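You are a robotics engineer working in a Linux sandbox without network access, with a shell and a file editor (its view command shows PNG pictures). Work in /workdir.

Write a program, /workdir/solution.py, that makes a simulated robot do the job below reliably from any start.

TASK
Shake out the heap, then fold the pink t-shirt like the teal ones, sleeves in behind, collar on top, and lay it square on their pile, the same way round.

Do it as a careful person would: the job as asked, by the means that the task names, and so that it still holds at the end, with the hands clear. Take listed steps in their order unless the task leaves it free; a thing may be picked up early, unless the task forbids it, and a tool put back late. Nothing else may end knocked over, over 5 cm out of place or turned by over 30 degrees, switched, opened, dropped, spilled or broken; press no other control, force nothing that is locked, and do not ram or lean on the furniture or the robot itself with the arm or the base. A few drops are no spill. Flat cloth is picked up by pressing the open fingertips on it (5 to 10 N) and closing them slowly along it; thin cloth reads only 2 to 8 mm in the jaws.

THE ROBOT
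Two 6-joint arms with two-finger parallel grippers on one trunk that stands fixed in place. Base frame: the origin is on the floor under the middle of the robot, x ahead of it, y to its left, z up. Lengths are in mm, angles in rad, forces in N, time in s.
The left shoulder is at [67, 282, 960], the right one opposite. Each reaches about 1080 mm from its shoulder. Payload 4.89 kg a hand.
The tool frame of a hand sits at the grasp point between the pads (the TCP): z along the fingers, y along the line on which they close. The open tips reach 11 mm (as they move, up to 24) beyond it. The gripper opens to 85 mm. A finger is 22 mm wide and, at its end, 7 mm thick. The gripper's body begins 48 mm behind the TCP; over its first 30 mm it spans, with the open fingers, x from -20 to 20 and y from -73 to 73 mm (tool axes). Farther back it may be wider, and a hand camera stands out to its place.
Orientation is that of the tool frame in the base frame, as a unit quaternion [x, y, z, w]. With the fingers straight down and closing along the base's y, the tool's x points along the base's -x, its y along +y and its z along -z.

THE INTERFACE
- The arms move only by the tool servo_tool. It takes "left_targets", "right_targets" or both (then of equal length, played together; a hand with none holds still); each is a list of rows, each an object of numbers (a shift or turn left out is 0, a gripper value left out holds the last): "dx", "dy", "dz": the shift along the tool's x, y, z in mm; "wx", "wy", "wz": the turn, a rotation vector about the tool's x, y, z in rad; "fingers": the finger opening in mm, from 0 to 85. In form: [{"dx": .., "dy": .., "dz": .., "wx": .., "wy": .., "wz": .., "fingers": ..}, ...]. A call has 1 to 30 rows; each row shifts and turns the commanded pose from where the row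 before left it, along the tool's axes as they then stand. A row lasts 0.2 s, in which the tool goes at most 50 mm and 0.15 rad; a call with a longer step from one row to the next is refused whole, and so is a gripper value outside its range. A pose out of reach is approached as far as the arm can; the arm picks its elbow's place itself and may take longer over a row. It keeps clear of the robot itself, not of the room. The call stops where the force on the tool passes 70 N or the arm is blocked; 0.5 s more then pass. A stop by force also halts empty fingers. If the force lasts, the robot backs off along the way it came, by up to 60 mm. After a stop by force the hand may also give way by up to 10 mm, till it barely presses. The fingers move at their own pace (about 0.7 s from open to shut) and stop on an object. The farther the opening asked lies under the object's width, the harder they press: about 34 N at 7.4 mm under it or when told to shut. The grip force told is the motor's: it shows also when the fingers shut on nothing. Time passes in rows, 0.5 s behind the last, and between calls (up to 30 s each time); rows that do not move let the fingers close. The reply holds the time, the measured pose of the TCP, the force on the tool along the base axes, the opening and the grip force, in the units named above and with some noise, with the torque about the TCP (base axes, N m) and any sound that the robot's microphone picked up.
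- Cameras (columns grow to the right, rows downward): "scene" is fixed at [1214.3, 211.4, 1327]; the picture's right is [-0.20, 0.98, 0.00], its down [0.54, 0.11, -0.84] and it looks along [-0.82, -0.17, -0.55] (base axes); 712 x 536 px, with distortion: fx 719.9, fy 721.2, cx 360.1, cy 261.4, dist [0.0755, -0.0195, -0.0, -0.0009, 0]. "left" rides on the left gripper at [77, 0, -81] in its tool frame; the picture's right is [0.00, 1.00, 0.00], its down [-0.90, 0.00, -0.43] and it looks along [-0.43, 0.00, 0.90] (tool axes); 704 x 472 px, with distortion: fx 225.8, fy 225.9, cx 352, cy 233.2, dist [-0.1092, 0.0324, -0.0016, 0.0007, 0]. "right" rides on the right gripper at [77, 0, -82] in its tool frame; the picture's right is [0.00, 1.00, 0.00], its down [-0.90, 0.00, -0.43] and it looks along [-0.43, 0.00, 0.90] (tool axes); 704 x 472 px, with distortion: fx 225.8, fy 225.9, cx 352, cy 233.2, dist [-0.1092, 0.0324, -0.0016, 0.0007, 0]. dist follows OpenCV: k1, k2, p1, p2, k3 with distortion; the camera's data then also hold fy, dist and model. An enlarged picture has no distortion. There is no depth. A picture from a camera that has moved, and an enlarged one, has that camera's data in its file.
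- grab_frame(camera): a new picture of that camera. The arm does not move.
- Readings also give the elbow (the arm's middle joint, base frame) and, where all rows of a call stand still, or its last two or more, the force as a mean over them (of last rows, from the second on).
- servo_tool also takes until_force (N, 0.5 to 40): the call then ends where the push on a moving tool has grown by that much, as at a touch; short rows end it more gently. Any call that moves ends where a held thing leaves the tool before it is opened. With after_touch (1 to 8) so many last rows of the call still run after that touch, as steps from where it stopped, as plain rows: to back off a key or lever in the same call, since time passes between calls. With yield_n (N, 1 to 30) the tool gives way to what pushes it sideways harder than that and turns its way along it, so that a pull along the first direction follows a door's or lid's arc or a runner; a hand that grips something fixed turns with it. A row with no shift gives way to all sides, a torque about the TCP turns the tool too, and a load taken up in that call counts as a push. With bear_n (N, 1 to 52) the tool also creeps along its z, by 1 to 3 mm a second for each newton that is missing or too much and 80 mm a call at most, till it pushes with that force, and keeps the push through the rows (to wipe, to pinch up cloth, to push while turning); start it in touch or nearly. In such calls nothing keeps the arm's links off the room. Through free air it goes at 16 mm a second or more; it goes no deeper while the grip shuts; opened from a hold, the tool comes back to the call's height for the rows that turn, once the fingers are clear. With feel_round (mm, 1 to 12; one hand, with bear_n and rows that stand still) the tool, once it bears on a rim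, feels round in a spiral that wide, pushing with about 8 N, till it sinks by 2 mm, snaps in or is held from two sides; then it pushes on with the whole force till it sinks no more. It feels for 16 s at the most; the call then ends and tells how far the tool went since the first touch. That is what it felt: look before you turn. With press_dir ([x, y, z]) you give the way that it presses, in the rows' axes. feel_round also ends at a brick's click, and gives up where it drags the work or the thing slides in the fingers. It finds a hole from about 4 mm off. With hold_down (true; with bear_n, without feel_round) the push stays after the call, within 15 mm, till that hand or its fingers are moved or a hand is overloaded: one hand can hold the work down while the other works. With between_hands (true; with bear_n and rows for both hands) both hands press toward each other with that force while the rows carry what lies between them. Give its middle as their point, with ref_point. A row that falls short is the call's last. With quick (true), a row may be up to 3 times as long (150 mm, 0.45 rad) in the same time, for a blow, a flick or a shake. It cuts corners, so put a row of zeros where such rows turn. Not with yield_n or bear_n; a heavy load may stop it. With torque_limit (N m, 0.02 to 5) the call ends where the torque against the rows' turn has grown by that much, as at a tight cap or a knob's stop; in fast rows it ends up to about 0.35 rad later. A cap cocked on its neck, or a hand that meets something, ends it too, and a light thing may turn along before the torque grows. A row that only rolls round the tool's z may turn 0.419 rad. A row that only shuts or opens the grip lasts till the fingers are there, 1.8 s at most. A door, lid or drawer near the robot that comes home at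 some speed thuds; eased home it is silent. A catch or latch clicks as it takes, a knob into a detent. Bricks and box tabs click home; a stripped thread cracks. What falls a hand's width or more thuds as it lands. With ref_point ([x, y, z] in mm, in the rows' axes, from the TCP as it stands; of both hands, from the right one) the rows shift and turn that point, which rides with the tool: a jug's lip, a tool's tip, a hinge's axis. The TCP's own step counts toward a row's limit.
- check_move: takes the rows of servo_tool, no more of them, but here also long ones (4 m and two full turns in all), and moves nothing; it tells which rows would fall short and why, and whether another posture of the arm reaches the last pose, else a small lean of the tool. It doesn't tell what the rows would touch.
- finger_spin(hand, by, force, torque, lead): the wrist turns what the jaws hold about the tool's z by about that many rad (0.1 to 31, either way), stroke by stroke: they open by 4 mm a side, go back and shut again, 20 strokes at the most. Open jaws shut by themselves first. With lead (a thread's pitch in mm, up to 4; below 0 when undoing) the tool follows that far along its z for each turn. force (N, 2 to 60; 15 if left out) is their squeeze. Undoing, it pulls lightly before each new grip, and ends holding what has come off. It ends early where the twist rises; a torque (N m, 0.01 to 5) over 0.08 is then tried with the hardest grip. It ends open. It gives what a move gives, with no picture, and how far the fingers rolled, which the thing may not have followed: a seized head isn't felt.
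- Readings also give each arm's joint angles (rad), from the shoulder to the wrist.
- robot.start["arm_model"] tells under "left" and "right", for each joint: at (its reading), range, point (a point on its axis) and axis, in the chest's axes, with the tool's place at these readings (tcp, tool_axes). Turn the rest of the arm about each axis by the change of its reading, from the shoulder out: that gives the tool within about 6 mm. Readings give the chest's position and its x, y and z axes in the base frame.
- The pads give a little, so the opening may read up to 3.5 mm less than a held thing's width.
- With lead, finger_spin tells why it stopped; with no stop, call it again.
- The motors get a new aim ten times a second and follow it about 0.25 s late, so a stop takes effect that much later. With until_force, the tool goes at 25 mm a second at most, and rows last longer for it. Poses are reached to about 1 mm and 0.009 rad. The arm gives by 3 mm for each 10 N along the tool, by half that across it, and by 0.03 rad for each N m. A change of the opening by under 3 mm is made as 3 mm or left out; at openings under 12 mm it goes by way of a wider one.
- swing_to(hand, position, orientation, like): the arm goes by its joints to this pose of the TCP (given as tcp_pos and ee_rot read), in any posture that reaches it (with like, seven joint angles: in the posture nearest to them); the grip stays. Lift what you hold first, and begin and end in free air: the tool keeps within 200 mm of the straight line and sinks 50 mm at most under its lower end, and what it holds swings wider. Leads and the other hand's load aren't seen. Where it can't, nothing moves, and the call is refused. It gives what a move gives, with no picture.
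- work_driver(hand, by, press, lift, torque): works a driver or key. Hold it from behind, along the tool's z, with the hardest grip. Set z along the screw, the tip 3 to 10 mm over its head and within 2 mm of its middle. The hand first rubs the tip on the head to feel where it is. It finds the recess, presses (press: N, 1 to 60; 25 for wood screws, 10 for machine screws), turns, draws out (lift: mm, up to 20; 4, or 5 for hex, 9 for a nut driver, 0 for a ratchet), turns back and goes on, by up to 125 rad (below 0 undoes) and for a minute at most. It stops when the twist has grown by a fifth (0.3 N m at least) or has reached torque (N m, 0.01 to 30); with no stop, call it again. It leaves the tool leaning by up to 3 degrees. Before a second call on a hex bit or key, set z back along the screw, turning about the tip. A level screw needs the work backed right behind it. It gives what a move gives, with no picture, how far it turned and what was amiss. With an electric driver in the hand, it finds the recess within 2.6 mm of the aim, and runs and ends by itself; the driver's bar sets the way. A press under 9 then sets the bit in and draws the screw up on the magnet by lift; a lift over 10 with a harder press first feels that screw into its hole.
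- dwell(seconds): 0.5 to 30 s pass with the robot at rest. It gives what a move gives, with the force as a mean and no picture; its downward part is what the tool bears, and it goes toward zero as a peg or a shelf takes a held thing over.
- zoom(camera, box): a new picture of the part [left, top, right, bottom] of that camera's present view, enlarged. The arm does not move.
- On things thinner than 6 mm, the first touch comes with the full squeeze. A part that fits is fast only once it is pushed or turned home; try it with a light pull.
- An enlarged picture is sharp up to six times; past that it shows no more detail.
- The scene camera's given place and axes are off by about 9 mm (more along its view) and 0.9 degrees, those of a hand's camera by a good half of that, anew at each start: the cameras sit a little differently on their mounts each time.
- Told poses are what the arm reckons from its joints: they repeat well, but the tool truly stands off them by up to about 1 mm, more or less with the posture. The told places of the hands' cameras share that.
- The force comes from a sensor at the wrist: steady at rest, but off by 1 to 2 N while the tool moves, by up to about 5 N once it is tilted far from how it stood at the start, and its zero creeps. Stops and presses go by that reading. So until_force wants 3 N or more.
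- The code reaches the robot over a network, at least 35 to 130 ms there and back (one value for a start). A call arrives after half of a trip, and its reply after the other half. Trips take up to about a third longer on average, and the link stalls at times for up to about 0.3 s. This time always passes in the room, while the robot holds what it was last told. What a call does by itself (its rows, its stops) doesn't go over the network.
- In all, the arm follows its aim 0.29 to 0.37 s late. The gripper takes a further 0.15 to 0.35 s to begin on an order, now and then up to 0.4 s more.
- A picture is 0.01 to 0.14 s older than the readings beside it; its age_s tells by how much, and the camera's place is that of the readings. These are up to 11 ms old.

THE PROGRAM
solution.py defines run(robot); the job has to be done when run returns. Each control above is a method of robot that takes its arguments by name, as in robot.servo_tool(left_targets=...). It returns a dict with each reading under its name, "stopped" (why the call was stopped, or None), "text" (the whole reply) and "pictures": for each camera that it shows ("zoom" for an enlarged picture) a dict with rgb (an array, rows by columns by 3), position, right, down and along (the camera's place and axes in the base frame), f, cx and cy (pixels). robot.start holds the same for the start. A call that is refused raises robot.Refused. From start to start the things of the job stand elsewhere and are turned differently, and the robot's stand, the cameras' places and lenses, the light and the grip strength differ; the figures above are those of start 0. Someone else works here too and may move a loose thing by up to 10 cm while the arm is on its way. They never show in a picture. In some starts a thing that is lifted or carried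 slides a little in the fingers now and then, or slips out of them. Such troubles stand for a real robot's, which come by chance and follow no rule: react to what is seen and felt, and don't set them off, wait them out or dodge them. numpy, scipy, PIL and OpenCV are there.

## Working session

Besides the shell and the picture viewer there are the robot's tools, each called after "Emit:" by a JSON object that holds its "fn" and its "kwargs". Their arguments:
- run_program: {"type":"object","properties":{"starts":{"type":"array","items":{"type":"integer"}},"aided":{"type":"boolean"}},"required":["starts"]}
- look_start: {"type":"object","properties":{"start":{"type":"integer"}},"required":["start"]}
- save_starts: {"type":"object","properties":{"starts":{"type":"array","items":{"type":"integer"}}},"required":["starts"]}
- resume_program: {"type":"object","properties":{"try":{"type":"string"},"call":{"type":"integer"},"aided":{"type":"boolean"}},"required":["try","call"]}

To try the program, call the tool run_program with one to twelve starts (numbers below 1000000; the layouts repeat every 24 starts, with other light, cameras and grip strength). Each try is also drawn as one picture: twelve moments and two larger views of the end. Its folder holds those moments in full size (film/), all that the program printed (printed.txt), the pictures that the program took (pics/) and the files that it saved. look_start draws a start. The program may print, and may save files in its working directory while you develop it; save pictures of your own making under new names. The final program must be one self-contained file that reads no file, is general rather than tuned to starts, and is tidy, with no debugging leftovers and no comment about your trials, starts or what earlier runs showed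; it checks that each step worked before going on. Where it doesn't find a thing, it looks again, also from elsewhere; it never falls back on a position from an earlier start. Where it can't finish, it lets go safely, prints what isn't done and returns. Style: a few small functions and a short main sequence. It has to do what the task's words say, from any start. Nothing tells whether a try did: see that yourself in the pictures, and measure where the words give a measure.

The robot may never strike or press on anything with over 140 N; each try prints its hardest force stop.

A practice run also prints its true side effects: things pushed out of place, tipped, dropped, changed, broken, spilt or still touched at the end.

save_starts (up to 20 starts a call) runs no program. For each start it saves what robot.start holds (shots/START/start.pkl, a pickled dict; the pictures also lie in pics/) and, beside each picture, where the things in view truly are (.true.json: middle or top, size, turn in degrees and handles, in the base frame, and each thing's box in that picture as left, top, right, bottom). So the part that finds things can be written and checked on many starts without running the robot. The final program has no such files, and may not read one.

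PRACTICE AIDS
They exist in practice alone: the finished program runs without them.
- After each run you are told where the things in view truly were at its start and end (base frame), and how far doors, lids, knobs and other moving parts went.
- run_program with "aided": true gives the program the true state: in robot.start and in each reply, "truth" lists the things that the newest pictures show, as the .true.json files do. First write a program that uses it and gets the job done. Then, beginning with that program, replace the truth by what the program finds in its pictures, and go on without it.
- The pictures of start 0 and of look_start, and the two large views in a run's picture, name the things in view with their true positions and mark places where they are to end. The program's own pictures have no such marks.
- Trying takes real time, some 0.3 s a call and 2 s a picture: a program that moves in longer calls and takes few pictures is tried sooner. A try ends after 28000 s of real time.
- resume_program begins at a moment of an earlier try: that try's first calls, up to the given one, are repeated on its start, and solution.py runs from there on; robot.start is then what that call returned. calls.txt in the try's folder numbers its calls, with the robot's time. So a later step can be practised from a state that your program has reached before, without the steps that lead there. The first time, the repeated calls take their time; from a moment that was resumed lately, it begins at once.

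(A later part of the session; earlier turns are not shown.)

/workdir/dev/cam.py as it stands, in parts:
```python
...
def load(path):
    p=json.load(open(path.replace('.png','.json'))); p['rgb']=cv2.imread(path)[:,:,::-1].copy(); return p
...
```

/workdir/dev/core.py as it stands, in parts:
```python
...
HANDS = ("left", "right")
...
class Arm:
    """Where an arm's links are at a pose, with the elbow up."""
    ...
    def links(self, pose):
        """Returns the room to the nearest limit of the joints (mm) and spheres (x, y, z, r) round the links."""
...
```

```bash
cd /workdir; cat dev/e6.py dev/mock.py dev/e7.py
```

```text
def setup(robot):
    global ROBOT,R
    ROBOT=robot=Spy(robot); rig=Rig(robot); R=Room(); t=np.array(TABLES[start_no()%24]); V,U=heading(t[2]),across(heading(t[2]))
    R.table=740; R.turn=t[2]; R.poly=np.array([t[:2]+V*v+U*u for v,u in((-40,-40),(900,-40),(900,820),(-40,820))]); R.delta={}
    R.edge=np.array([t[:2]+V*v+U*u for v,u in((0,0),(900,0),(900,800),(0,800))])
    T=robot.start['truth']; teal=max([x for x in T if 'teal' in x['name']],key=lambda x:x['centre'][2])
    R.pile=np.array(teal['centre'][:2]); R.pa=heading(np.radians(teal['yaw']-90)); R.heap=np.array(robot.truth['centre'][:2])
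    R.floor=lambda p:740+50*(np.linalg.norm(p-R.pile,axis=-1)<160)
    calibrate(rig,'left',R.pile,788,'teal'); calibrate(rig,'right',R.heap,745,'pink')
    return robot,rig,t[:2]+V*210+U*16,U
def two(rig,pts,jaws,inward,w=44,step=40,thick=0):
    j=jaws if isinstance(jaws,list) else [jaws]*len(pts)
    W=choose(rig,[pairs(pts,j,[1]+[0]*(len(pts)-1),f) for f in HANDS]); e=unit(pts[0][0]-pts[0][1]); far=max(HANDS,key=lambda h:W[h][0][:2]@e)
    pinch(rig,W,{far:inward[0],OTHER[far]:inward[1]},w=w,thick=thick); rig.go({h:W[h][1:] for h in HANDS},step=step); release(rig,HANDS,24)
def snap(rig,c):
    p=ROBOT.start['pictures']['scene']; u,v=project(p,np.array([c])); r=p['f']*230/np.linalg.norm(p['position']-c); H,W=p['rgb'].shape[:2]
    u=np.clip(u[0],r,W-r); v=np.clip(v[0],r*.75,H-r*.75)
    try: ROBOT.zoom(camera='scene',box=[int(u-r),int(v-r*.75),int(u+r),int(v+r*.75)]); LOG('SNAP',ROBOT.n)
    except ROBOT.Refused as e: LOG('refused',e)
def teal():
    LOG('teal',[(np.int32(t['centre']).tolist(),t['yaw']) for t in ROBOT.grab_frame(camera='left')['truth'] if 'teal' in t['name'] or 'board' in t['name']])
def run(robot):
    robot,rig,H,a=setup(robot); k=(start_no()//24)%12
    sv=k%3; hv=(k//2)%2 if k<8 else 2; tv=(0,1,2,3,3,2,1,0,4,5,6,5)[k]; LOG('variant',f'k{k} side{sv} half{hv} tr{tv}')
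    shake_out(rig,H,a); spread(rig,H,a,0); O,a=sides(rig,H,a,sv)
    H,a,L,Wd=frame(O,a); e=-across(a); LOG('frame',H,a,L,Wd); ja=float(bearing(a))%(2*np.pi)
    pa=R.pa; pe=-across(pa); PC=R.pile; jp=jaw(pa,ja); G=PC+pa*98
    at=lambda c,z,y,e=e:(c+e*y,c-e*y,z)
    if hv<2:
        y,ds,w=((62,34,44),(68,48,54))[hv]
        two(rig,[at(p,z,y) for p,z in arcs(H+a*(L-ds),H+a*(ds-4),24)],ja,(-a,-a),w)
        O=look(rig,H+a*110,'half'); b=a
    else:
        p=on_table(H+a*19,a); ds=(p-H)@a
        two(rig,[at(p,z,62) for p,z in arcs(p,H+a*(L-ds-14),24)],ja,(a,a))
        O=look(rig,H+a*300,'half'); b=-a
    s,yy=(O-H)@b,(O-H)@e; s1=np.median(s[(np.abs(yy)<50)&(s>s.mean())]); near_=s>s1-40; ym=(yy[near_].max()+yy[near_].min())/2
    F=H+b*s1+e*ym; f=F-b*24; end=(G-pa*20,64)
    pts={0:[(F,25),(G-pa*300,40),(G-pa*225,120),(G-pa*150,120),end],
         1:[(F,25),(G-pa*300,60),(G-pa*240,165),(G-pa*120,165),end],
         2:[(F,25),(G-pa*300,90),(G-pa*250,200),(G-pa*100,200),(G-pa*45,130),end],
         3:[(F,25),(F+a*60,150),(F+a*80,275),(G-pa*190,275),(G-pa*170,235),(G-pa*90,150),end],
         4:[(f+a*50,130),(f+a*150,200),(G-pa*230,275),(G-pa*190,275),(G-pa*170,235),(G-pa*90,150),end],
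         5:[(f+a*50,130),(f+a*170,185),(f+a*270,170),(G-pa*110,165),end],
         6:[(f-a*30,110),(f,215),(f+a*100,275),(G-pa*190,275),(G-pa*170,235),(G-pa*90,150),end]}[tv]
    pts=[(f,0)]+pts; js=[ja]*2+[jp]*(len(pts)-2); h='left'
    W=choose(rig,[{h:np.array([stop(p,R.table+z,j,i==0) for i,((p,z),j) in enumerate(zip(pts,js))])}])
    pinch(rig,W,{h:-b},w=54,thick=2); rig.go({h:W[h][1:5]},step=35); snap(rig,np.r_[G-pa*180,880]); rig.go({h:W[h][5:]},step=30); release(rig,[h])
    look(rig,PC,'placed',z=795,hands=['left'],h=420); teal(); snap(rig,np.r_[PC,800])
import sys,pickle,os,numpy as np,time,cv2
from scipy.spatial.transform import Rotation
L=pickle.load(open('/workdir/dev/layouts.pkl','rb'))
class Mock:
    class Refused(Exception): pass
    def __init__(s,k):
        v=L[k%24]; s.start=dict(v['start']); s.start['pictures']={'scene':dict(rgb=np.zeros((500,700,3),'u1'),position=np.array([0,0,3e3]),right=[1,0,0],down=[0,1,0],along=[0,0,-1],f=100,cx=4,cy=4)}; s.start['truth']=list(v['things'].values()); s.r=dict(s.start); s.t=0
    def reply(s): 
        r=dict(s.r); r.update(truth=[],clock=round(s.t,1),stopped=None,text='',pictures={}); return r
    def servo_tool(s,quick=False,until_force=None,**kw):
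        for h in('left','right'):
            rows=kw.get(h+'_targets')
            if not rows: continue
            assert len(rows)<=30
            p=np.array(s.r[h+'_tcp_pos']); R=Rotation.from_quat(s.r[h+'_ee_rot'])
            for row in rows[:2 if until_force else 99]:
                d=np.array([row.get(k,0) for k in('dx','dy','dz')]); w=np.array([row.get(k,0) for k in('wx','wy','wz')])
                assert np.linalg.norm(d)<=50*(1+2*quick)+1e-6 and np.linalg.norm(w)<=.15*(1+2*quick)+1e-6,(d,w,quick)
                p=p+R.apply(d); R=R*Rotation.from_rotvec(w)
                if 'fingers' in row: s.r[h+'_gripper_width']=max(row['fingers'],3)
            s.r[h+'_tcp_pos']=np.round(p,2).tolist(); s.r[h+'_ee_rot']=R.as_quat().tolist(); n=len(rows)
        s.t+=.2*n+.7; r=s.reply()
        if until_force: r['stopped']='force'
        return r
    def grab_frame(s,camera): return s.reply()
    def zoom(s,camera,box):
        r=s.reply(); r['pictures']={'zoom':dict(rgb=np.zeros((9,9,3),'u1'),position=[0,0,1e3],right=[1,0,0],down=[0,1,0],along=[0,0,-1],f=100,cx=4,cy=4)}; return r
def dense(P):
    P=np.array(P,float); return np.vstack([np.linspace(a,b,int(np.linalg.norm(b-a)/3)+2) for a,b in zip(P,np.roll(P,-1,0))])
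for k in map(int,sys.argv[1:]):
    os.makedirs(f'/tmp/mock/0_start{k}',exist_ok=True); os.chdir(f'/tmp/mock/0_start{k}')
    G={}; exec(compile(open('/workdir/solution.py').read(),'solution.py','exec'),G)
    t=L[k%24]['table']; V,U=G['heading'](t[2]),G['across'](G['heading'](t[2])); H=t[:2]+V*210+U*16
    sym=lambda P,H=H:dense([H+U*s+V*y for s,y in P+[(s,-y) for s,y in P[::-1]]])
    real=G['look']; 
    class FakePlan:
        def __init__(s,*a): s.pink=s.teal=1; s.places=np.zeros((2,3,2))
        inside=blob=lambda s,m:1
        outline=lambda s,m:0
    G['Plan']=FakePlan
    def look(rig,c,tag='',**kw):
        real(rig,c,tag,**kw)
        if tag=='heap': 
            C=np.array(L[k%24]['things']['pink t-shirt']['own_corners'])[:,:2]; return dense(C[[0,1,2,3]])
        if tag=='laid': return sym([(40,135),(200,150),(270,220)])
        if tag=='flat': return sym([(0,148),(220,150),(250,200),(350,130),(390,50)])
        if tag.startswith('strip'): return sym([(0,88),(370,88),(390,50)])
        if tag=='half': return sym([(0,88),(195,88)]) if (k//24)%12<8 else sym([(195,88),(390,88)])
        return sym([(0,88),(195,88)],np.array(c)-U*100)
    G['look']=look; m=Mock(k); t0=time.time()
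    try: G['run'](m); res='ok'
    except G['Trouble'] as e: res='TROUBLE '+str(e)
    log=open('log.txt').read().split('\n')
    print(k,k%24,res,'sim %.0f cpu %.1f'%(m.t,time.time()-t0),[min(eval(l[5:l.index(']')+1])) for l in log if l.startswith('plan')],[l for l in log if l.startswith('travel')])
def rows_for(p0,path):
    poses=np.vstack([p0,path]); axes=tool_axes(poses)
    shift=np.einsum("nij,ni->nj",axes[:-1],np.diff(poses[:,:3]-TIP*axes[...,2],axis=0)); turn=Rotation.from_matrix(axes[:-1].transpose(0,2,1)@axes[1:]).as_rotvec()
    return [dict(zip(("dx","dy","dz","wx","wy","wz"),r)) for r in np.c_[shift,turn].tolist()]
def run(robot):
    rig=Rig(robot); rng=np.random.default_rng(start_no()); out=[]; n=0
    def rnd(h,c):
        while 1:
            p=np.r_[c+rng.uniform(-1,1,3)*[200,200,80],0,0,0]; p[3]=rig.arm[h].azimuth(p)+rng.uniform(-2.6,2.6); p[4:]=rng.normal(0,.25,2)
            if rig.arm[h].links(p)[0]>25: return p
    while n<40:
        c=np.array([rng.uniform(450,750),rng.uniform(-250,250),900]); T={h:rnd(h,c) for h in HANDS}
        paths={h:np.linspace(rig.pose[h],T[h],31)[1:] for h in HANDS}
        (r1,s1),(r2,s2)=(rig.arm[h].links(paths[h]) for h in HANDS); g=gap(s1,s2)
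        if min(r1.min(),r2.min())<10 or g.min()>40 or g[0]<60: continue
        r=robot.check_move(**{h+'_targets':rows_for(rig.pose[h],paths[h]) for h in HANDS}); n+=1
        out.append((paths,g,r['text']))
    _pk.dump((out,{k:v for k,v in robot.start.items() if k!='pictures'},{k:v for k,v in r.items() if k!='pictures'}),open('probe.pkl','wb'))
```

```bash
cd /workdir; cat dev/tp.py dev/looks.py dev/lay.py dev/ends.py dev/pinches.py; ls runs | tail -30; ls shots/0 shots/0/pics; python3 - <<'E'
import pickle,numpy as np
L=pickle.load(open('dev/layouts.pkl','rb'))
for k,v in L.items():
    t=v['table']; th=v['things']
    teal=max([x for x in th.values() if 'teal' in x['name']],key=lambda x:x['centre'][2])
    print(k,np.round(t[:2]),round(np.degrees(t[2]),1),'pile',np.round(teal['centre']),round(teal['yaw'],1),'heap',np.round(th['pink t-shirt']['centre']), list(th.keys()) if k==0 else '')
print(L[0]['things']['pink t-shirt'])
E
```

```text
import sys,pickle,time,itertools; sys.path.insert(0,'/workdir/dev')
for f in('core','plan'): exec(open(f'/workdir/dev/{f}.py').read())
L=pickle.load(open('/workdir/dev/layouts.pkl','rb'))
def pair(far,mids,hs,half,a,touch):
    e=-across(a)  # toward the far side
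    out={}
    for h,g in((far,1),(OTHER[far],-1)):
        out[h]=np.array([stop(m+e*g*half,740+z,bearing(a)%(2*np.pi),t) for m,z,t in zip(mids,hs,touch)])
    return out
for k,v in L.items():
    arms={h:Arm(v['start'],h) for h in HANDS}
    t=v['table']; V,U=heading(t[2]),across(heading(t[2])); pc=np.array(v['things']['folded teal t-shirt']['centre'][:2])
    floor=lambda p:740+50*(np.linalg.norm(p-pc,axis=-1)<160)
    t0=time.time(); s=''
    for far in HANDS:
        for vv in (170,):
            H=t[:2]+V*vv+U*20; a=U
            c1=postures(arms,pair(far,[H+a*d for d in(-50,100,250)],[320,170,25],210,a,[0,0,0]),floor,range(-3,4))[0]
            c2=postures(arms,pair(far,[H+a*d for d in(20,200,450,220,0)],[0,280,410,200,12],140,a,[1,0,0,0,0]),floor,range(-3,4))[0]
            c3=postures(arms,pair(far,[H+a*d for d in(370,200,20)],[0,170,25],65,a,[1,0,0]),floor,range(-3,4))[0]
            s+=f' | far={far[0]} {c1:6.1f} {c2:6.1f} {c3:6.1f}'
    print(k,s,'%.2fs'%(time.time()-t0))
import sys,re; sys.path.insert(0,'/workdir/dev')
from cam import *
def view(p,c,z,turn,half=270,res=2.):
    s=np.arange(half,-half,-res); A,B=np.meshgrid(s,s,indexing='ij'); ca,sa=np.cos(turn),np.sin(turn)
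    u,v=project(p,np.stack([c[0]+A*ca-B*sa,c[1]+A*sa+B*ca,np.full(A.shape,z)],-1))
    return cv2.remap(p['rgb'],u.astype('f4'),v.astype('f4'),cv2.INTER_AREA)
def looks(d):
    out=[]
    for l in open(d+'/log.txt'):
        if l.startswith('LOOK'):
            t=l.split(); f=glob.glob(f'{d}/p{int(t[2]):03d}_*.pkl')
            if f: out.append((t[1],pk(f[0]),(float(t[4]),float(t[5])),float(t[6]),float(t[7])))
    return out
def var(d):
    v=[l for l in open(d+'/log.txt') if l.startswith('variant')]
    return v[0].strip()[8:] if v else ''
def runs(n): return sorted(glob.glob(f'/workdir/runs/{int(n):03d}_*'),key=lambda s:int(re.findall(r'start(\d+)',s)[0]))
if __name__=='__main__':
    import argparse; A=argparse.ArgumentParser(); A.add_argument('n'); A.add_argument('sel',nargs='*',type=int); A.add_argument('-t',default=''); A.add_argument('-r',type=float,default=2.); A.add_argument('-c',type=int,default=0); A.add_argument('-H',type=int,default=270); A=A.parse_args(); rows=[]
    for i,d in enumerate(runs(A.n)):
        if A.sel and i not in A.sel: continue
        r=[]
        for tag,p,c,z,turn in looks(d):
            if A.t and tag not in A.t.split(','): continue
            r.append(label(view(p,c,z+2,turn,A.H,A.r),tag+(' '+d.split('start')[1]+' '+var(d) if not r else '')))
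        if r: rows.append(r)
    if A.c: grid([im for r in rows for im in r],A.c)
    else:
        m=max(map(len,rows)); grid([im for r in rows for im in r+[rows[0][0]*0]*(m-len(r))],m)
import sys,pickle,json,glob; sys.path.insert(0,'/workdir/dev')
exec(open('/workdir/dev/core.py').read()); exec(open('/workdir/dev/see.py').read())
from cam import grid,label
init={0:(730,-195,45),1:(635,-130,0),2:(540,-390,0),3:(600,250,45),4:(485,-170,0),5:(540,-110,0),6:(385,-308,0),7:(248,90,0),8:(600,170,45),9:(370,-470,0),10:(487,-150,0),11:(285,140,0),12:(480,-300,0),13:(540,-110,0),14:(535,-90,0),15:(485,-455,0),16:(385,-350,0),17:(290,-150,-45),18:(640,0,0),19:(445,-100,0),20:(280,-150,0),21:(480,-350,0),22:(490,50,0),23:(445,-400,0)}
out={}; ims=[]
for k in range(24):
    st=pickle.load(open(f'shots/{k}/start.pkl','rb'))
    T={}
    for f in glob.glob(f'shots/{k}/pics/*.true.json'):
        for t in json.load(open(f))['things']:
            n=t['name']
            if 'teal' in n and t['centre'][2]<770: continue
            T[n]=t
    x,y,r=init[k]; r=np.radians(r)
    mid=np.array([x,y])+heading(r)*200+across(heading(r))*350
    pl=[Plan(st['pictures'][c],mid,740,half=600,cell=3) for c in ('left','right','scene')]
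    S=0
    for p,w in zip(pl,(1,1,.3)):
        floor=(((p.hue>335)|(p.hue<8))&(p.saturation>.25)&(p.value>15))
        S=S+w*(p.wood*1.-floor*1.)
    P=pl[0].places
    def sc(q):
        v=(P-q[:2])@heading(q[2]); u=(P-q[:2])@across(heading(q[2]))
        m=np.clip(np.minimum(np.minimum(v,u),820-u)/8,-1,1)*(v<500)*(v>-90)*(u>-90)*(u<910)
        return -(m*S).sum()
    best=min((optimize.minimize(sc,[x,y,r+d],method='Nelder-Mead',options=dict(initial_simplex=np.array([x,y,r+d])+np.array([[0,0,0],[20,0,0],[0,20,0],[0,0,.05]]),xatol=.5,fatol=1)) for d in (0,)),key=lambda o:o.fun).x
    out[k]=dict(table=best,things=T,start={a:b for a,b in st.items() if a!='pictures'})
    im=np.zeros_like(pl[0].rgb)
    for p in pl[::-1]:
        m=(p.wood|p.teal|p.pink|(im.sum(-1)==0)); im[m]=p.rgb[m]
    im=np.ascontiguousarray(im)
    v,u=heading(best[2]),across(heading(best[2]))
    c=np.array([best[:2]+a*v+b*u for a,b in((800,0),(0,0),(0,820),(800,820))])
    cv2.polylines(im,[np.int32((c-pl[0].origin)/3)],False,(0,255,0),1)
    ims.append(label(cv2.resize(im.transpose(1,0,2)[::-1,::-1],(320,320)),str(k)))
    F=lambda p:np.int32([(np.array(p[:2])-best[:2])@u,(np.array(p[:2])-best[:2])@v]).tolist()
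    t=T['folded teal t-shirt']; s=T['pink t-shirt']; C=np.array(s['own_corners'])
    print(k,np.int32(best[:2]),round(np.degrees(best[2])),'pile',F(t['centre']),round(np.degrees(wrap(np.radians(t['yaw']-180)-best[2]))),'tip2',F(C[2]),'tip3',F(C[3]),round(np.degrees(wrap(bearing(C[3]-C[2])-best[2]))),'R->tip2',int(np.hypot(C[2][0]-60,C[2][1]+420)),'L->tip2',int(np.hypot(C[2][0]-60,C[2][1]-420)),'R->pile',int(np.hypot(t['centre'][0]-60,t['centre'][1]+420)),'L->pile',int(np.hypot(t['centre'][0]-60,t['centre'][1]-420)))
pickle.dump(out,open('dev/layouts.pkl','wb')); grid(ims,6)
import sys,re; sys.path.insert(0,'/workdir/dev')
from looks import *
sel=[int(a) for a in sys.argv[2:]]; ims=[]
for i,d in enumerate(runs(sys.argv[1])):
    if sel and i not in sel: continue
    L=looks(d); r=[label(view(p,c,z+2,turn,160,1.),tag+' '+d.split('start')[1]+' '+var(d)) for tag,p,c,z,turn in L if tag in('half','placed')][-2:]
    for l in open(d+'/log.txt'):
        if l.startswith('SNAP'):
            p=pk(glob.glob(f'{d}/p{int(l.split()[1]):03d}_*.pkl')[0]); im=p['rgb']; h,w=im.shape[:2]; r.append(label(cv2.resize(im[:,(w-h)//2:(w+h)//2],(320,320),interpolation=cv2.INTER_AREA),''))
    if r: ims+=(r+[r[0]*0]*4)[:4]
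grid(ims,4)
import sys,re; sys.path.insert(0,'/workdir/dev')
from looks import *
for d in runs(sys.argv[1]):
    L=[l for l in open(d+'/log.txt') if not l.startswith('     T')]; out=[]; prev={}
    for l in L:
        if l.startswith('LOOK'): out.append('|'+l.split()[1][:2]+'|')
        for h,p,F,w,g in re.findall(r'([lr]):\[(.*?)\] F\[(.*?)\] w([\d.]+) g([\d.]+)',l):
            w=float(w); z=float(p.split(',')[2]); f=float(F.split(',')[2])
            if h in prev and prev[h][0]>20 and w<20: out.append(f"{h}{prev[h][1]:.0f}>{f:.0f}:{w:.1f}"+('!!' if w<1 else ''))
            prev[h]=(w,f,z)
        if 'left the tool' in l: out.append('LEFT')
    print(d.split('start')[1],' '.join(out))
007_start6
007_start78
008_start294
008_start332
008_start342
008_start379
008_start390
008_start425
008_start438
008_start475
008_start486
008_start524
008_start534
008_start569
009_start582
009_start620
009_start643
009_start652
009_start688
009_start709
009_start726
009_start764
009_start787
009_start798
009_start836
009_start845
010_start12
010_start14
010_start19
010_start4
shots/0:
pics
start.pkl

shots/0/pics:
000_left.json
000_left.png
000_left.true.json
000_right.json
000_right.png
000_right.true.json
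000_scene.json
000_scene.png
000_scene.true.json
0 [ 725. -190.] 45.0 pile [474. 314. 779.] -138.0 heap [718.   7. 773.] ['pink t-shirt', 'folded teal t-shirt', 'laundry board']
1 [ 630. -115.] 0.0 pile [803. 461. 779.] 178.0 heap [800.  71. 773.] 
2 [ 530. -405.] 0.0 pile [697. 137. 779.] 174.0 heap [ 687. -232.  773.] 
3 [619. 215.] 45.0 pile [300. 770. 779.] -132.0 heap [614. 495. 773.] 
4 [ 484. -160.] 0.0 pile [647. 456. 779.] -176.0 heap [619.  -5. 773.] 
5 [ 537. -115.] 0.0 pile [701. 478. 779.] -177.0 heap [744.  71. 773.] 
6 [ 385. -305.] 0.0 pile [551. 271. 779.] -178.0 heap [ 595. -149.  773.] 
7 [245.  88.] 0.0 pile [388. 658. 779.] 176.0 heap [410. 272. 773.] 
8 [595. 165.] 45.0 pile [328. 661. 779.] -123.0 heap [669. 421. 773.] 
9 [ 386. -465.] 0.0 pile [542. 117. 779.] -176.0 heap [ 632. -315.  773.] 
10 [ 490. -146.] 0.0 pile [635. 398. 779.] -177.0 heap [680.  30. 773.] 
11 [294. 139.] 0.0 pile [450. 705. 779.] -177.0 heap [454. 320. 773.] 
12 [ 490. -305.] 0.0 pile [642. 265. 779.] 175.0 heap [ 625. -133.  773.] 
13 [ 544. -138.] 0.0 pile [697. 472. 779.] 172.0 heap [754.  69. 773.] 
14 [535. -92.] 0.0 pile [684. 434. 779.] -179.0 heap [663.  39. 773.] 
15 [ 479. -463.] 0.0 pile [649. 105. 779.] 172.0 heap [ 741. -308.  773.] 
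16 [ 384. -361.] 0.0 pile [557. 240. 779.] 170.0 heap [ 615. -207.  773.] 
17 [ 240. -100.] -45.0 pile [736. 169. 779.] 148.0 heap [ 473. -171.  773.] 
18 [635.   0.] 0.0 pile [809. 571. 779.] 177.0 heap [843. 124. 773.] 
19 [ 442. -104.] 0.0 pile [607. 459. 779.] 174.0 heap [587.  67. 773.] 
20 [ 285. -145.] 0.0 pile [456. 429. 779.] -178.0 heap [420.  11. 773.] 
21 [ 478. -445.] 0.0 pile [641. 128. 779.] -174.0 heap [ 736. -321.  773.] 
22 [491.  48.] 0.0 pile [658. 634. 779.] 171.0 heap [607. 192. 773.] 
23 [ 434. -406.] 0.0 pile [608. 151. 779.] -169.0 heap [ 684. -248.  773.] 
{'name': 'pink t-shirt', 'centre': [718.0, 7.0, 773.0], 'corners': [[750.0, 120.0, 751.0], [617.0, 25.0, 752.0], [726.0, -108.0, 750.0], [809.0, -23.0, 755.0]], 'top_z': 852.0, 'own_corners': [[632.0, 49.0, 746.0], [686.0, -21.0, 742.0], [733.0, -98.0, 742.0], [748.0, 104.0, 741.0]], 'lies_open': 0.23, 'neck': [809.0, -23.0, 755.0], 'box': [158, 170, 260, 264]}
```

View /workdir/start0/pics/000_scene.png

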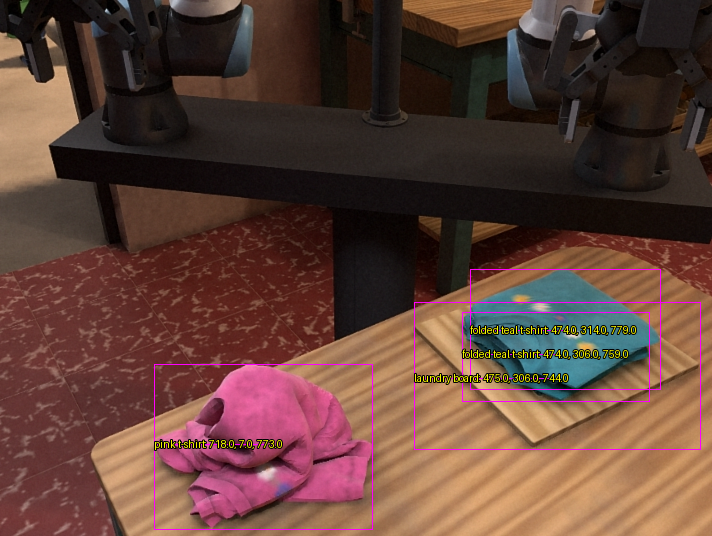

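```bash
cd /workdir; cat dev/cam.py; python3 dev/looks.py 9 2 7 0 1 -r 2.2; cp /tmp/m.png /tmp/m1.png; python3 dev/lay.py | head -30; cp /tmp/m.png /tmp/m2.png
```

```text
import numpy as np, cv2, json, pickle
def project(p, P):
    P=np.asarray(P,float); d=P-np.asarray(p['position'])
    z=d@np.asarray(p['along']); x=d@np.asarray(p['right'])/z; y=d@np.asarray(p['down'])/z
    k1,k2,p1,p2,k3=p.get('dist',np.zeros(5)) if p.get('dist') is not None else np.zeros(5)
    r2=x*x+y*y; s=1+k1*r2+k2*r2*r2+k3*r2**3
    xd=x*s+2*p1*x*y+p2*(r2+2*x*x); yd=y*s+p1*(r2+2*y*y)+2*p2*x*y
    u=p['f']*xd+p['cx']; v=p.get('fy',p['f'])*yd+p['cy']
    bad=(z<=1)|(r2>6)
    return np.where(bad,-1,u),np.where(bad,-1,v)
def top(p,z,x0=100,x1=1400,y0=-500,y1=1100,res=2):
    # image up = +x, image left = +y
    xs=np.arange(x1,x0,-res); ys=np.arange(y1,y0,-res)
    X,Y=np.meshgrid(xs,ys,indexing='ij')
    u,v=project(p,np.stack([X,Y,np.full(X.shape,z)],-1))
    return cv2.remap(p['rgb'],u.astype('f4'),v.astype('f4'),cv2.INTER_LINEAR)
def load(path):
    p=json.load(open(path.replace('.png','.json'))); p['rgb']=cv2.imread(path)[:,:,::-1].copy(); return p
import glob,os
def pk(path):
    p=pickle.load(open(path,'rb')); p['rgb']=cv2.imdecode(p['rgb'],1); return p
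def topc(p,c,half=280,res=1.,z=742):
    return top(p,z,c[0]-half,c[0]+half,c[1]-half,c[1]+half,res)
def label(im,t):
    im=np.ascontiguousarray(im[:,:,::-1]); cv2.putText(im,t,(3,14),0,.5,(0,255,255),1); return im
def grid(ims,cols,out='/tmp/m.png'):
    ims=list(ims)
    while len(ims)%cols: ims.append(ims[0]*0)
    cv2.imwrite(out,np.vstack([np.hstack(ims[i:i+cols]) for i in range(0,len(ims),cols)]))
0 [ 721 -198] 42 pile [545, 162] 0 tip2 [66, 76] tip3 [205, 223] 43 R->tip2 746 L->tip2 849 R->pile 842 L->pile 427
1 [568 -86] -7 pile [572, 164] 5 tip2 [91, 160] tip3 [246, 291] 50 R->tip2 790 L->tip2 806 R->pile 1152 L->pile 744
2 [ 517 -410] -1 pile [550, 168] -5 tip2 [105, 92] tip3 [217, 260] 34 R->tip2 563 L->tip2 912 R->pile 846 L->pile 697
3 [619 210] 45 pile [620, 173] 3 tip2 [108, 150] tip3 [265, 278] 51 R->tip2 1004 L->tip2 588 R->pile 1213 L->pile 424
4 [ 481 -159] -1 pile [618, 152] 5 tip2 [55, 103] tip3 [231, 203] 60 R->tip2 612 L->tip2 743 R->pile 1054 L->pile 588
5 [ 534 -114] 0 pile [593, 161] 3 tip2 [124, 121] tip3 [206, 307] 24 R->tip2 735 L->tip2 724 R->pile 1103 L->pile 643
6 [ 373 -295] -3 pile [575, 146] 5 tip2 [78, 142] tip3 [197, 307] 36 R->tip2 499 L->tip2 792 R->pile 847 L->pile 513
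7 [239  86] -2 pile [575, 127] -2 tip2 [119, 84] tip3 [219, 260] 30 R->tip2 678 L->tip2 344 R->pile 1126 L->pile 405
8 [582 154] 43 pile [544, 156] 14 tip2 [76, 156] tip3 [152, 344] 22 R->tip2 940 L->tip2 593 R->pile 1113 L->pile 360
9 [ 383 -465] -1 pile [584, 151] 5 tip2 [71, 178] tip3 [195, 339] 38 R->tip2 503 L->tip2 958 R->pile 721 L->pile 569
10 [ 487 -145] 0 pile [543, 147] 3 tip2 [118, 101] tip3 [186, 292] 20 R->tip2 659 L->tip2 692 R->pile 999 L->pile 575
11 [291 138] 0 pile [566, 158] 3 tip2 [98, 95] tip3 [225, 253] 39 R->tip2 733 L->tip2 374 R->pile 1190 L->pile 483
12 [ 486 -304] 0 pile [568, 159] -5 tip2 [121, 45] tip3 [174, 240] 15 R->tip2 527 L->tip2 765 R->pile 898 L->pile 602
13 [ 541 -138] 0 pile [611, 151] -8 tip2 [159, 116] tip3 [212, 312] 15 R->tip2 743 L->tip2 720 R->pile 1096 L->pile 639
14 [504 -88] -3 pile [532, 148] 4 tip2 [43, 102] tip3 [198, 231] 50 R->tip2 660 L->tip2 724 R->pile 1057 L->pile 624
15 [ 475 -463] -1 pile [572, 158] -7 tip2 [62, 222] tip3 [231, 335] 56 R->tip2 640 L->tip2 1044 R->pile 789 L->pile 667
16 [ 380 -360] 0 pile [600, 176] -10 tip2 [104, 139] tip3 [156, 335] 15 R->tip2 488 L->tip2 817 R->pile 826 L->pile 528
17 [234 -99] -45 pile [544, 163] 13 tip2 [41, 145] tip3 [153, 313] 34 R->tip2 394 L->tip2 667 R->pile 896 L->pile 721
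18 [573   9] -6 pile [581, 178] 3 tip2 [47, 204] tip3 [199, 339] 48 R->tip2 854 L->tip2 817 R->pile 1242 L->pile 764
19 [ 438 -104] -1 pile [567, 154] -5 tip2 [92, 77] tip3 [219, 234] 39 R->tip2 612 L->tip2 630 R->pile 1035 L->pile 548
20 [ 489 -147] -2 pile [575, -48] 4 tip2 [98, -161] tip3 [169, 27] 21 R->tip2 462 L->tip2 537 R->pile 936 L->pile 396
21 [ 469 -444] -1 pile [575, 159] 7 tip2 [69, 174] tip3 [141, 364] 21 R->tip2 587 L->tip2 990 R->pile 798 L->pile 650
22 [487  48] 0 pile [585, 170] -9 tip2 [76, 37] tip3 [167, 218] 27 R->tip2 716 L->tip2 550 R->pile 1211 L->pile 635
23 [ 431 -405] -1 pile [559, 167] 12 tip2 [89, 172] tip3 [190, 347] 30 R->tip2 554 L->tip2 918 R->pile 791 L->pile 610
```

View /tmp/m1.png

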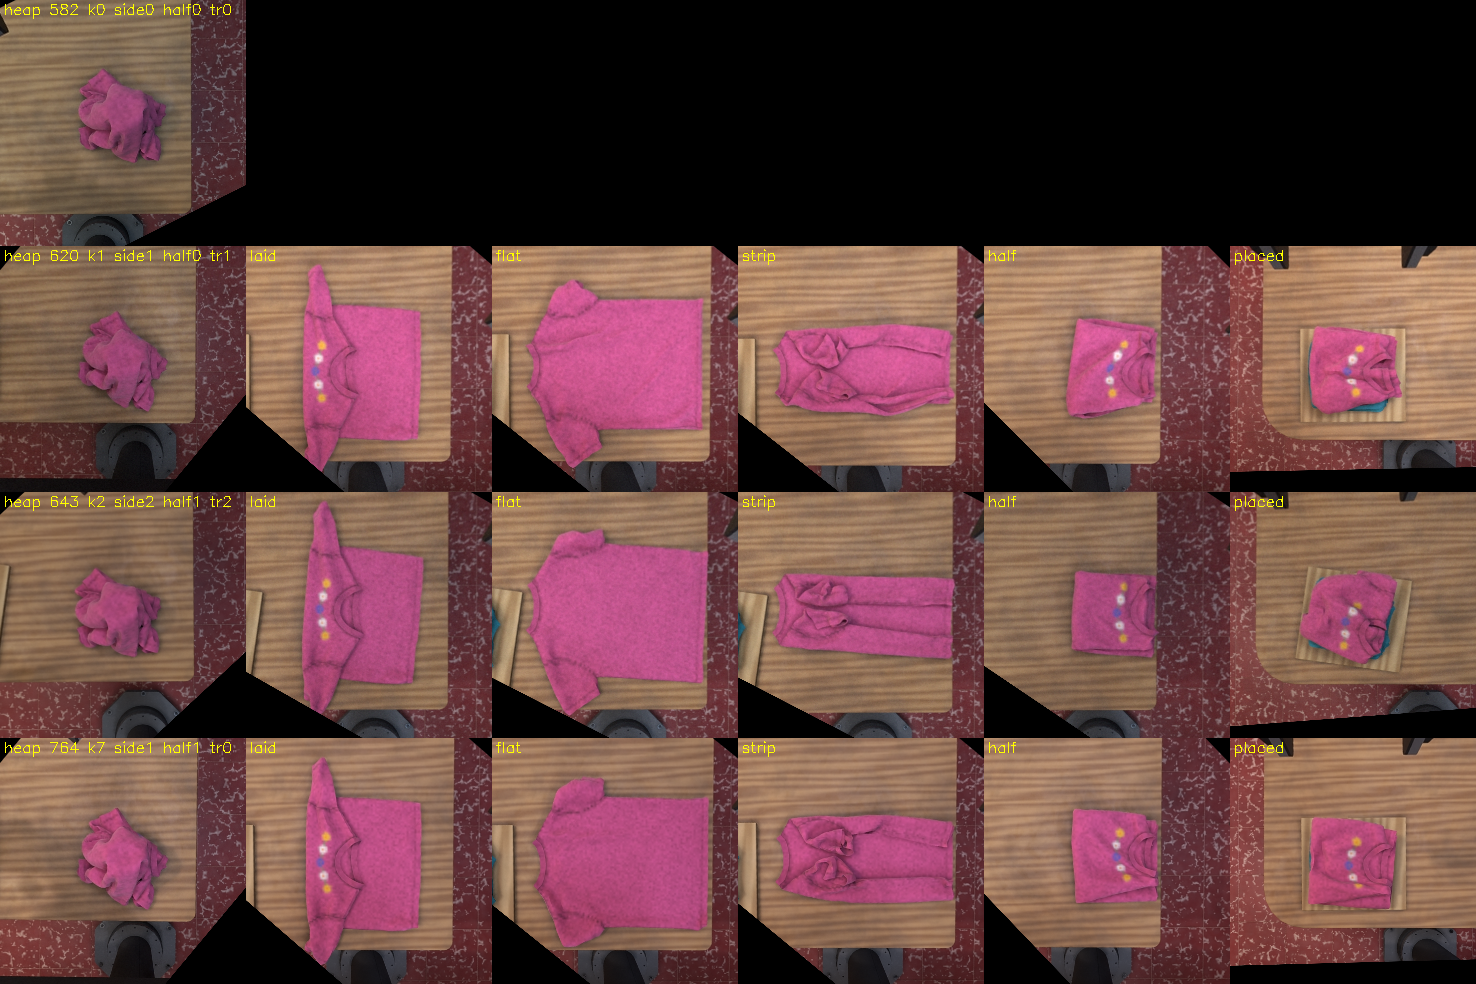

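View /tmp/m2.png

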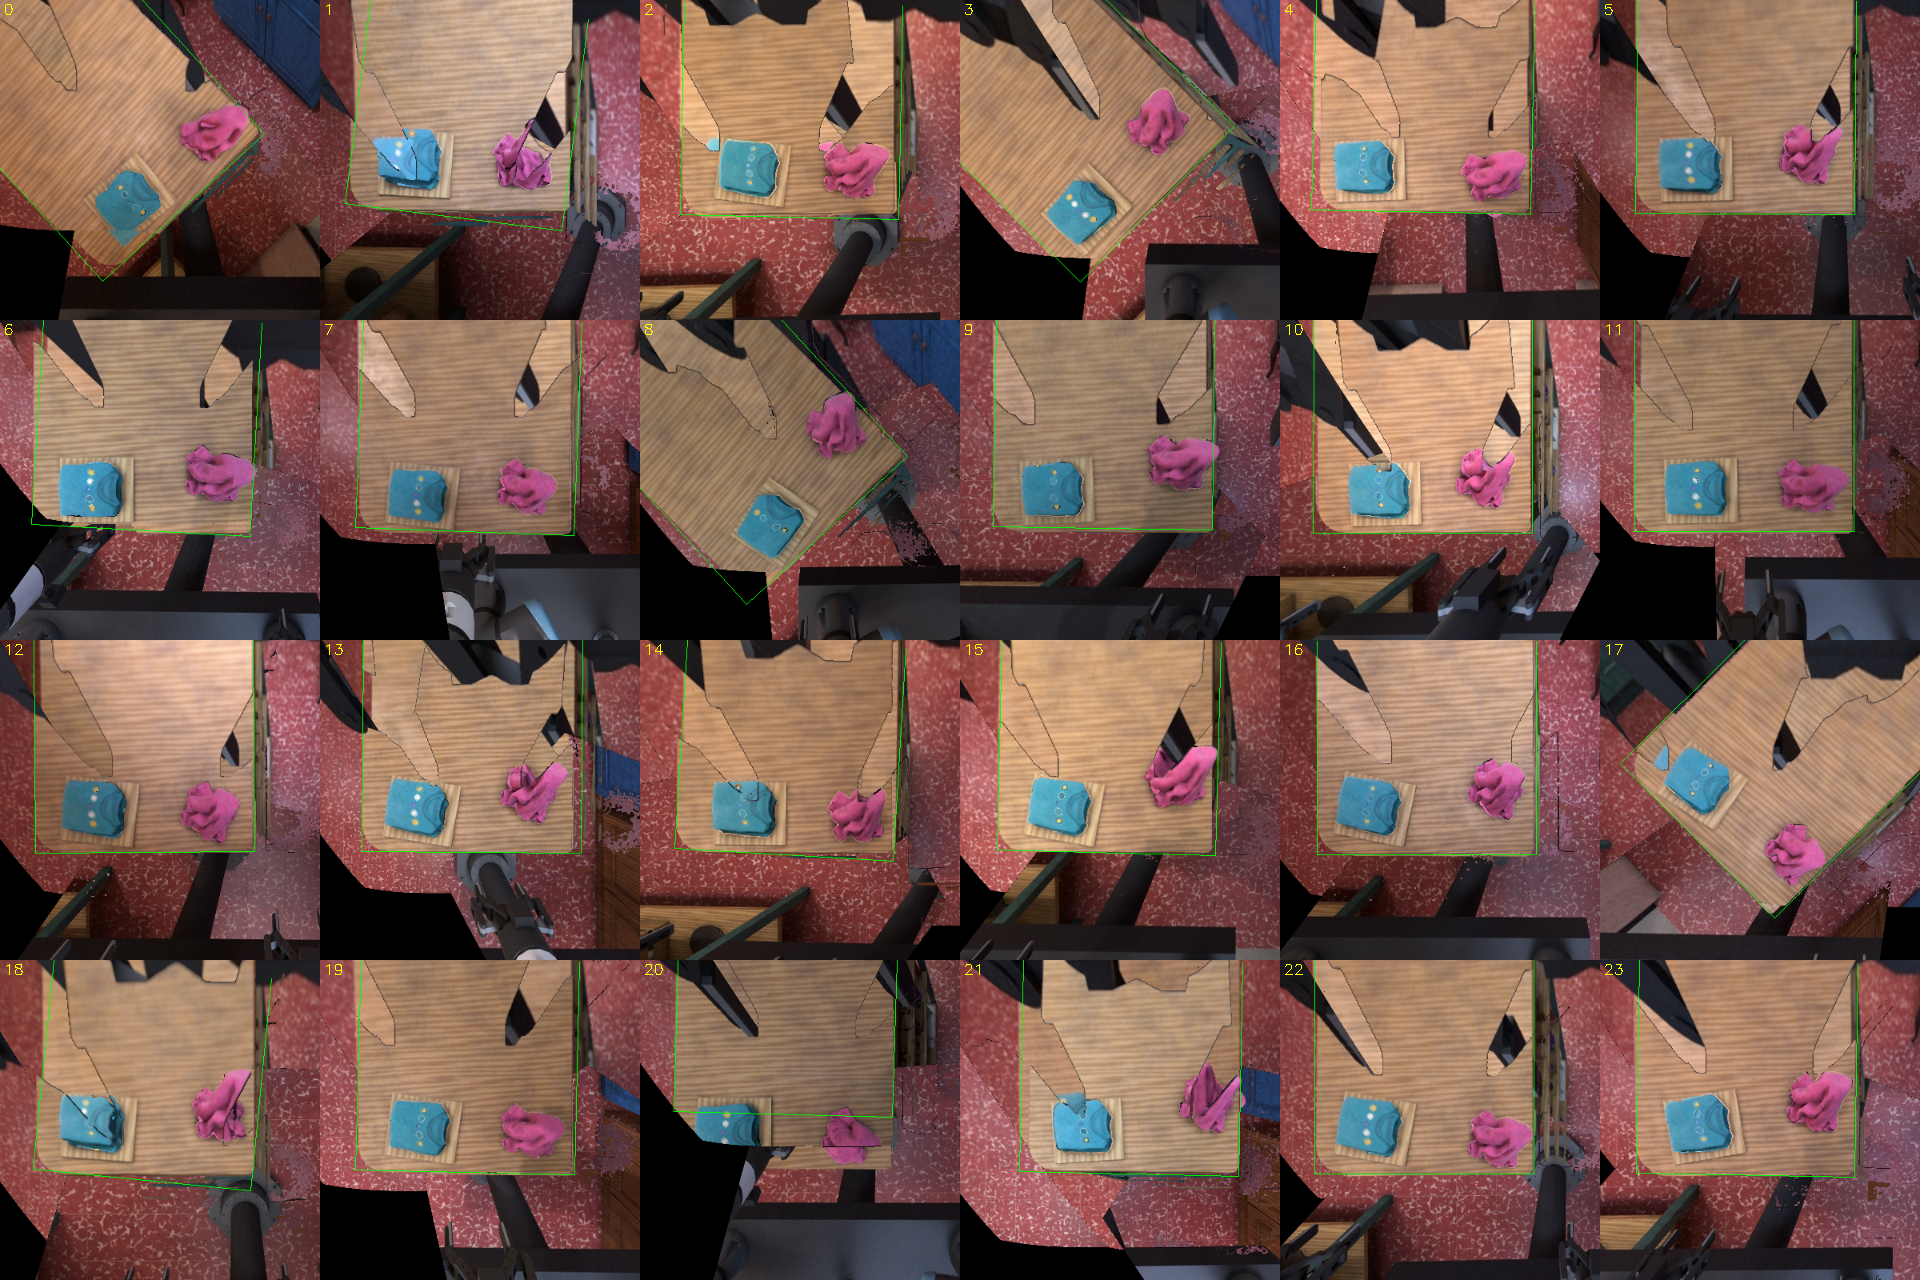

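```bash
cd /workdir; python3 - <<'E'
import pickle,numpy as np
L=pickle.load(open('dev/layouts.pkl','rb'))
T={0:(725,-190,45),1:(630,-115,0),2:(530,-405,0),3:(619,215,45),4:(484,-160,0),5:(537,-115,0),6:(385,-305,0),7:(245,88,0),8:(595,165,45),9:(386,-465,0),10:(490,-146,0),11:(294,139,0),12:(490,-305,0),13:(544,-138,0),14:(535,-92,0),15:(479,-463,0),16:(384,-361,0),17:(240,-100,-45),18:(635,0,0),19:(442,-104,0),20:(285,-145,0),21:(478,-445,0),22:(491,48,0),23:(434,-406,0)}
for k in L: L[k]['table']=np.array([T[k][0],T[k][1],np.radians(T[k][2])])
pickle.dump(L,open('dev/layouts.pkl','wb'))
E
mv dev/lay.py dev/lay_old_dont_run.py
python3 - <<'E'
import pickle,glob,re,numpy as np
exec(open('/workdir/dev/core.py').read())
rows=[]
for f in glob.glob('/workdir/runs/010_*/probe.pkl'):
    out,st,r=pickle.load(open(f,'rb'))
    for paths,g,text in out: rows.append((paths,g,text,st))
for p,g,t,st in rows[:4]: print(np.int32(g)); print(t[:900]); print()
E
```

```text
[260 244 228 213 197 182 167 152 138 124 110  94  75  57  39  21   3 -13
 -30 -47 -61 -70 -67 -58 -50 -52 -52 -58 -59 -66]
left hand would fall short: row 19 (row 19: the arm would meet the other arm; short by 8.0 mm and 0.017 rad; another posture of the arm reaches the last pose)
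right hand would fall short: row 19 (row 19: the arm would meet the other arm; short by 9.0 mm and 0.017 rad; no clear posture reaches the last pose from here; it does with the tool turned by [0.192, 0.157, -0.052] rad about the base axes)

[260 245 229 215 200 186 172 159 146 134 123 113 103  90  78  67  56  47
  37  28  21  16  11   2  -4 -10 -13 -15 -16 -15]
left hand would fall short: row 27 (row 27: the arm would meet the other arm; short by 7.0 mm and 0.035 rad; another posture of the arm reaches the last pose)

[261 246 232 217 203 188 174 160 147 133 120 106  93  80  68  56  44  32
  21  12   3  -3  -7  -8 -10 -17 -24 -37 -46 -47]
left hand would fall short: row 28, 29, 30 (row 28: the arm would meet the other arm; short by 7.0 mm and 0.017 rad; no clear posture reaches the last pose from here; it does with the tool turned by [-0.332, -0.401, 0.087] rad about the base axes)
right hand would fall short: row 29 (row 29: the arm would meet the other arm; short by 6.0 mm and 0.017 rad; another posture of the arm reaches the last pose)

[263 250 238 226 215 206 197 184 170 155 142 128 111  94  77  59  43  26
  10  -4 -17 -28 -36 -39 -37 -32 -23 -12 -23 -39]
left hand would fall short: row 22 (row 22: the arm would meet the other arm; short by 7.0 mm and 0.035 rad; another posture of the arm reaches the last pose)
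right hand would fall short: row 21, 22 (row 21: the arm would meet the other arm; short by 6.0 mm and 0.017 rad; no clear posture reaches the last pose from here; it does with the tool turned by [0.192, -0.489, 0.052] rad about the base axes)
```

```bash
cd /workdir; python3 - <<'E'
import pickle,glob,re,numpy as np
exec(open('/workdir/dev/core.py').read())
rows=[]
for f in sorted(glob.glob('/workdir/runs/010_*/probe.pkl')):
    out,st,r=pickle.load(open(f,'rb'))
    for paths,g,text in out: rows.append((paths,g,text,st))
B=[];F=[]
names=['up']*3+['fore']*6+['kn']*2+['wr']*4+['cam']*2+['body']*2
for p,g,t,st in rows:
    m=re.findall(r'\(row (\d+): ([^;]*);',t)
    if m:
        r,why=min((int(a),b) for a,b in m)
        A={h:Arm(st,h) for h in HANDS}; a,b=(A[h].links(p[h][r-1])[1] for h in HANDS)
        D=np.linalg.norm(a[:,None,:3]-b[None,:,:3],axis=-1)-a[:,None,3]-b[None,:,3]; i,j=np.unravel_index(D.argmin(),D.shape)
        B.append((int(g[r-1]),int(g[:max(r-1,1)].min()),names[i],names[j],why))
    else: F.append(int(g.min()))
B.sort(reverse=True)
for b in B[:25]: print(b)
print([b[0] for b in B]); print(sorted(F))
E
grep -v '^     T' runs/009_start709/log.txt | tail -8 | cut -c1-420;  grep -v '^     T' runs/009_start582/log.txt | tail -8 | cut -c1-420
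```

```text
(20, 39, 'cam', 'up', 'the arm would meet the other arm')
(5, 25, 'cam', 'up', 'the arm would meet the other arm')
(-7, 2, 'cam', 'kn', 'the arm would meet the other arm')
(-8, 2, 'cam', 'wr', 'the arm would meet the other arm')
(-9, 1, 'kn', 'cam', 'the arm would meet the other arm')
(-13, -10, 'wr', 'wr', 'the arm would meet the other arm')
(-14, -8, 'cam', 'kn', 'the arm would meet the other arm')
(-15, -6, 'cam', 'wr', 'the arm would meet the other arm')
(-15, -11, 'wr', 'kn', 'the arm would meet the other arm')
(-15, -15, 'kn', 'wr', 'the arm would meet the other arm')
(-16, -9, 'wr', 'wr', 'the arm would meet the other arm')
(-16, -12, 'cam', 'kn', 'the arm would meet the other arm')
(-17, -2, 'wr', 'cam', 'the arm would meet the other arm')
(-17, -4, 'kn', 'wr', 'the arm would meet the other arm')
(-17, -14, 'wr', 'fore', 'the arm would meet the other arm')
(-17, -43, 'cam', 'kn', 'the arm would meet the other arm')
(-18, -8, 'wr', 'kn', 'the arm would meet the other arm')
(-19, -2, 'wr', 'kn', 'the arm would meet the other arm')
(-19, -5, 'kn', 'wr', 'the arm would meet the other arm')
(-19, -6, 'wr', 'cam', 'the arm would meet the other arm')
(-19, -11, 'kn', 'cam', 'the arm would meet the other arm')
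(-20, -4, 'wr', 'wr', 'the arm would meet the other arm')
(-20, -4, 'wr', 'wr', 'the arm would meet the other arm')
(-20, -7, 'wr', 'wr', 'the arm would meet the other arm')
(-20, -7, 'kn', 'wr', 'the arm would meet the other arm')
[20, 5, -7, -8, -9, -13, -14, -15, -15, -15, -16, -16, -17, -17, -17, -17, -18, -19, -19, -19, -19, -20, -20, -20, -20, -21, -21, -21, -22, -23, -23, -24, -24, -24, -25, -25, -25, -25, -25, -26, -26, -26, -26, -26, -26, -27, -27, -27, -27, -27, -27, -27, -27, -28, -28, -28, -29, -29, -29, -30, -30, -30, -31, -31, -31, -32, -34, -34, -35, -37, -37, -37, -38, -38, -39, -39, -39, -39, -40, -40, -41, -42, -44, -45, -45, -46, -49, -52, -53, -55, -60]
[-93, -86, -84, -84, -84, -79, -75, -75, -74, -74, -74, -72, -70, -69, -63, -55, -51, -49, -47, -46, -39, -37, -37, -33, -30, -28, -26, -25, -24, -23, -23, -22, -21, -16, -9, -8, -8, -8, -8, -5, -4, 0, 0, 4, 6, 6, 7, 7, 8, 8, 10, 11, 12, 13, 14, 17, 18, 19, 22, 22, 22, 27, 28, 30, 30, 33, 34, 39, 39]
10 zoom {'camera': 'left', 'box': [150, 0, 550, 290]}
tips err [-11  -2] [19  7]
plan [4.8, 4.0] 1
travel gaps [-27 -25 -67  15  15]
11 t 14.6 dt5 rows 7 l:[489.6, 420.1, 1084.7] F[0.5, 0.0, 0.0] w45.1 g0.0 
12 t 17.7 dt4 rows 8 r:[836.6, 76.5, 809.2] F[-1.0, 1.3, 1.0] w45.1 g0.1 
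13 t 19.5 dt4 rows 7 l:[654.5, 100.7, 910.7] F[0.2, 0.3, -0.6] w45.1 g0.1 
SHORT left [6.6516e+02 1.0608e+02 8.8930e+02 4.4000e-01 4.5000e-01 2.3000e-01] [6.7434e+02 3.1390e+01 7.8500e+02 4.6000e-01 5.4000e-01 2.7000e-01]
LOOK heap 10 at 595 -150 740 0.000
10 zoom {'camera': 'right', 'box': [150, 0, 550, 290]}
tips err [-10  -3] [18 12]
plan [4.1, 1.8] 1
travel gaps [-12 -14  -9  -9  -9]
11 t 13.8 dt3 rows 5 r:[683.7, -113.0, 809.1] F[0.0, 0.2, -0.4] w45.2 g0.1 
12 t 16.0 dt5 rows 8 l:[539.4, -153.0, 913.0] F[0.0, 1.0, -0.1] w45.2 g0.0 
SHORT left [ 5.4550e+02 -1.4703e+02  8.9004e+02  6.9000e-01  2.5000e-01  2.5000e-01] [ 5.3111e+02 -2.0719e+02  7.8500e+02  7.7000e-01  2.9000e-01  2.8000e-01]
```

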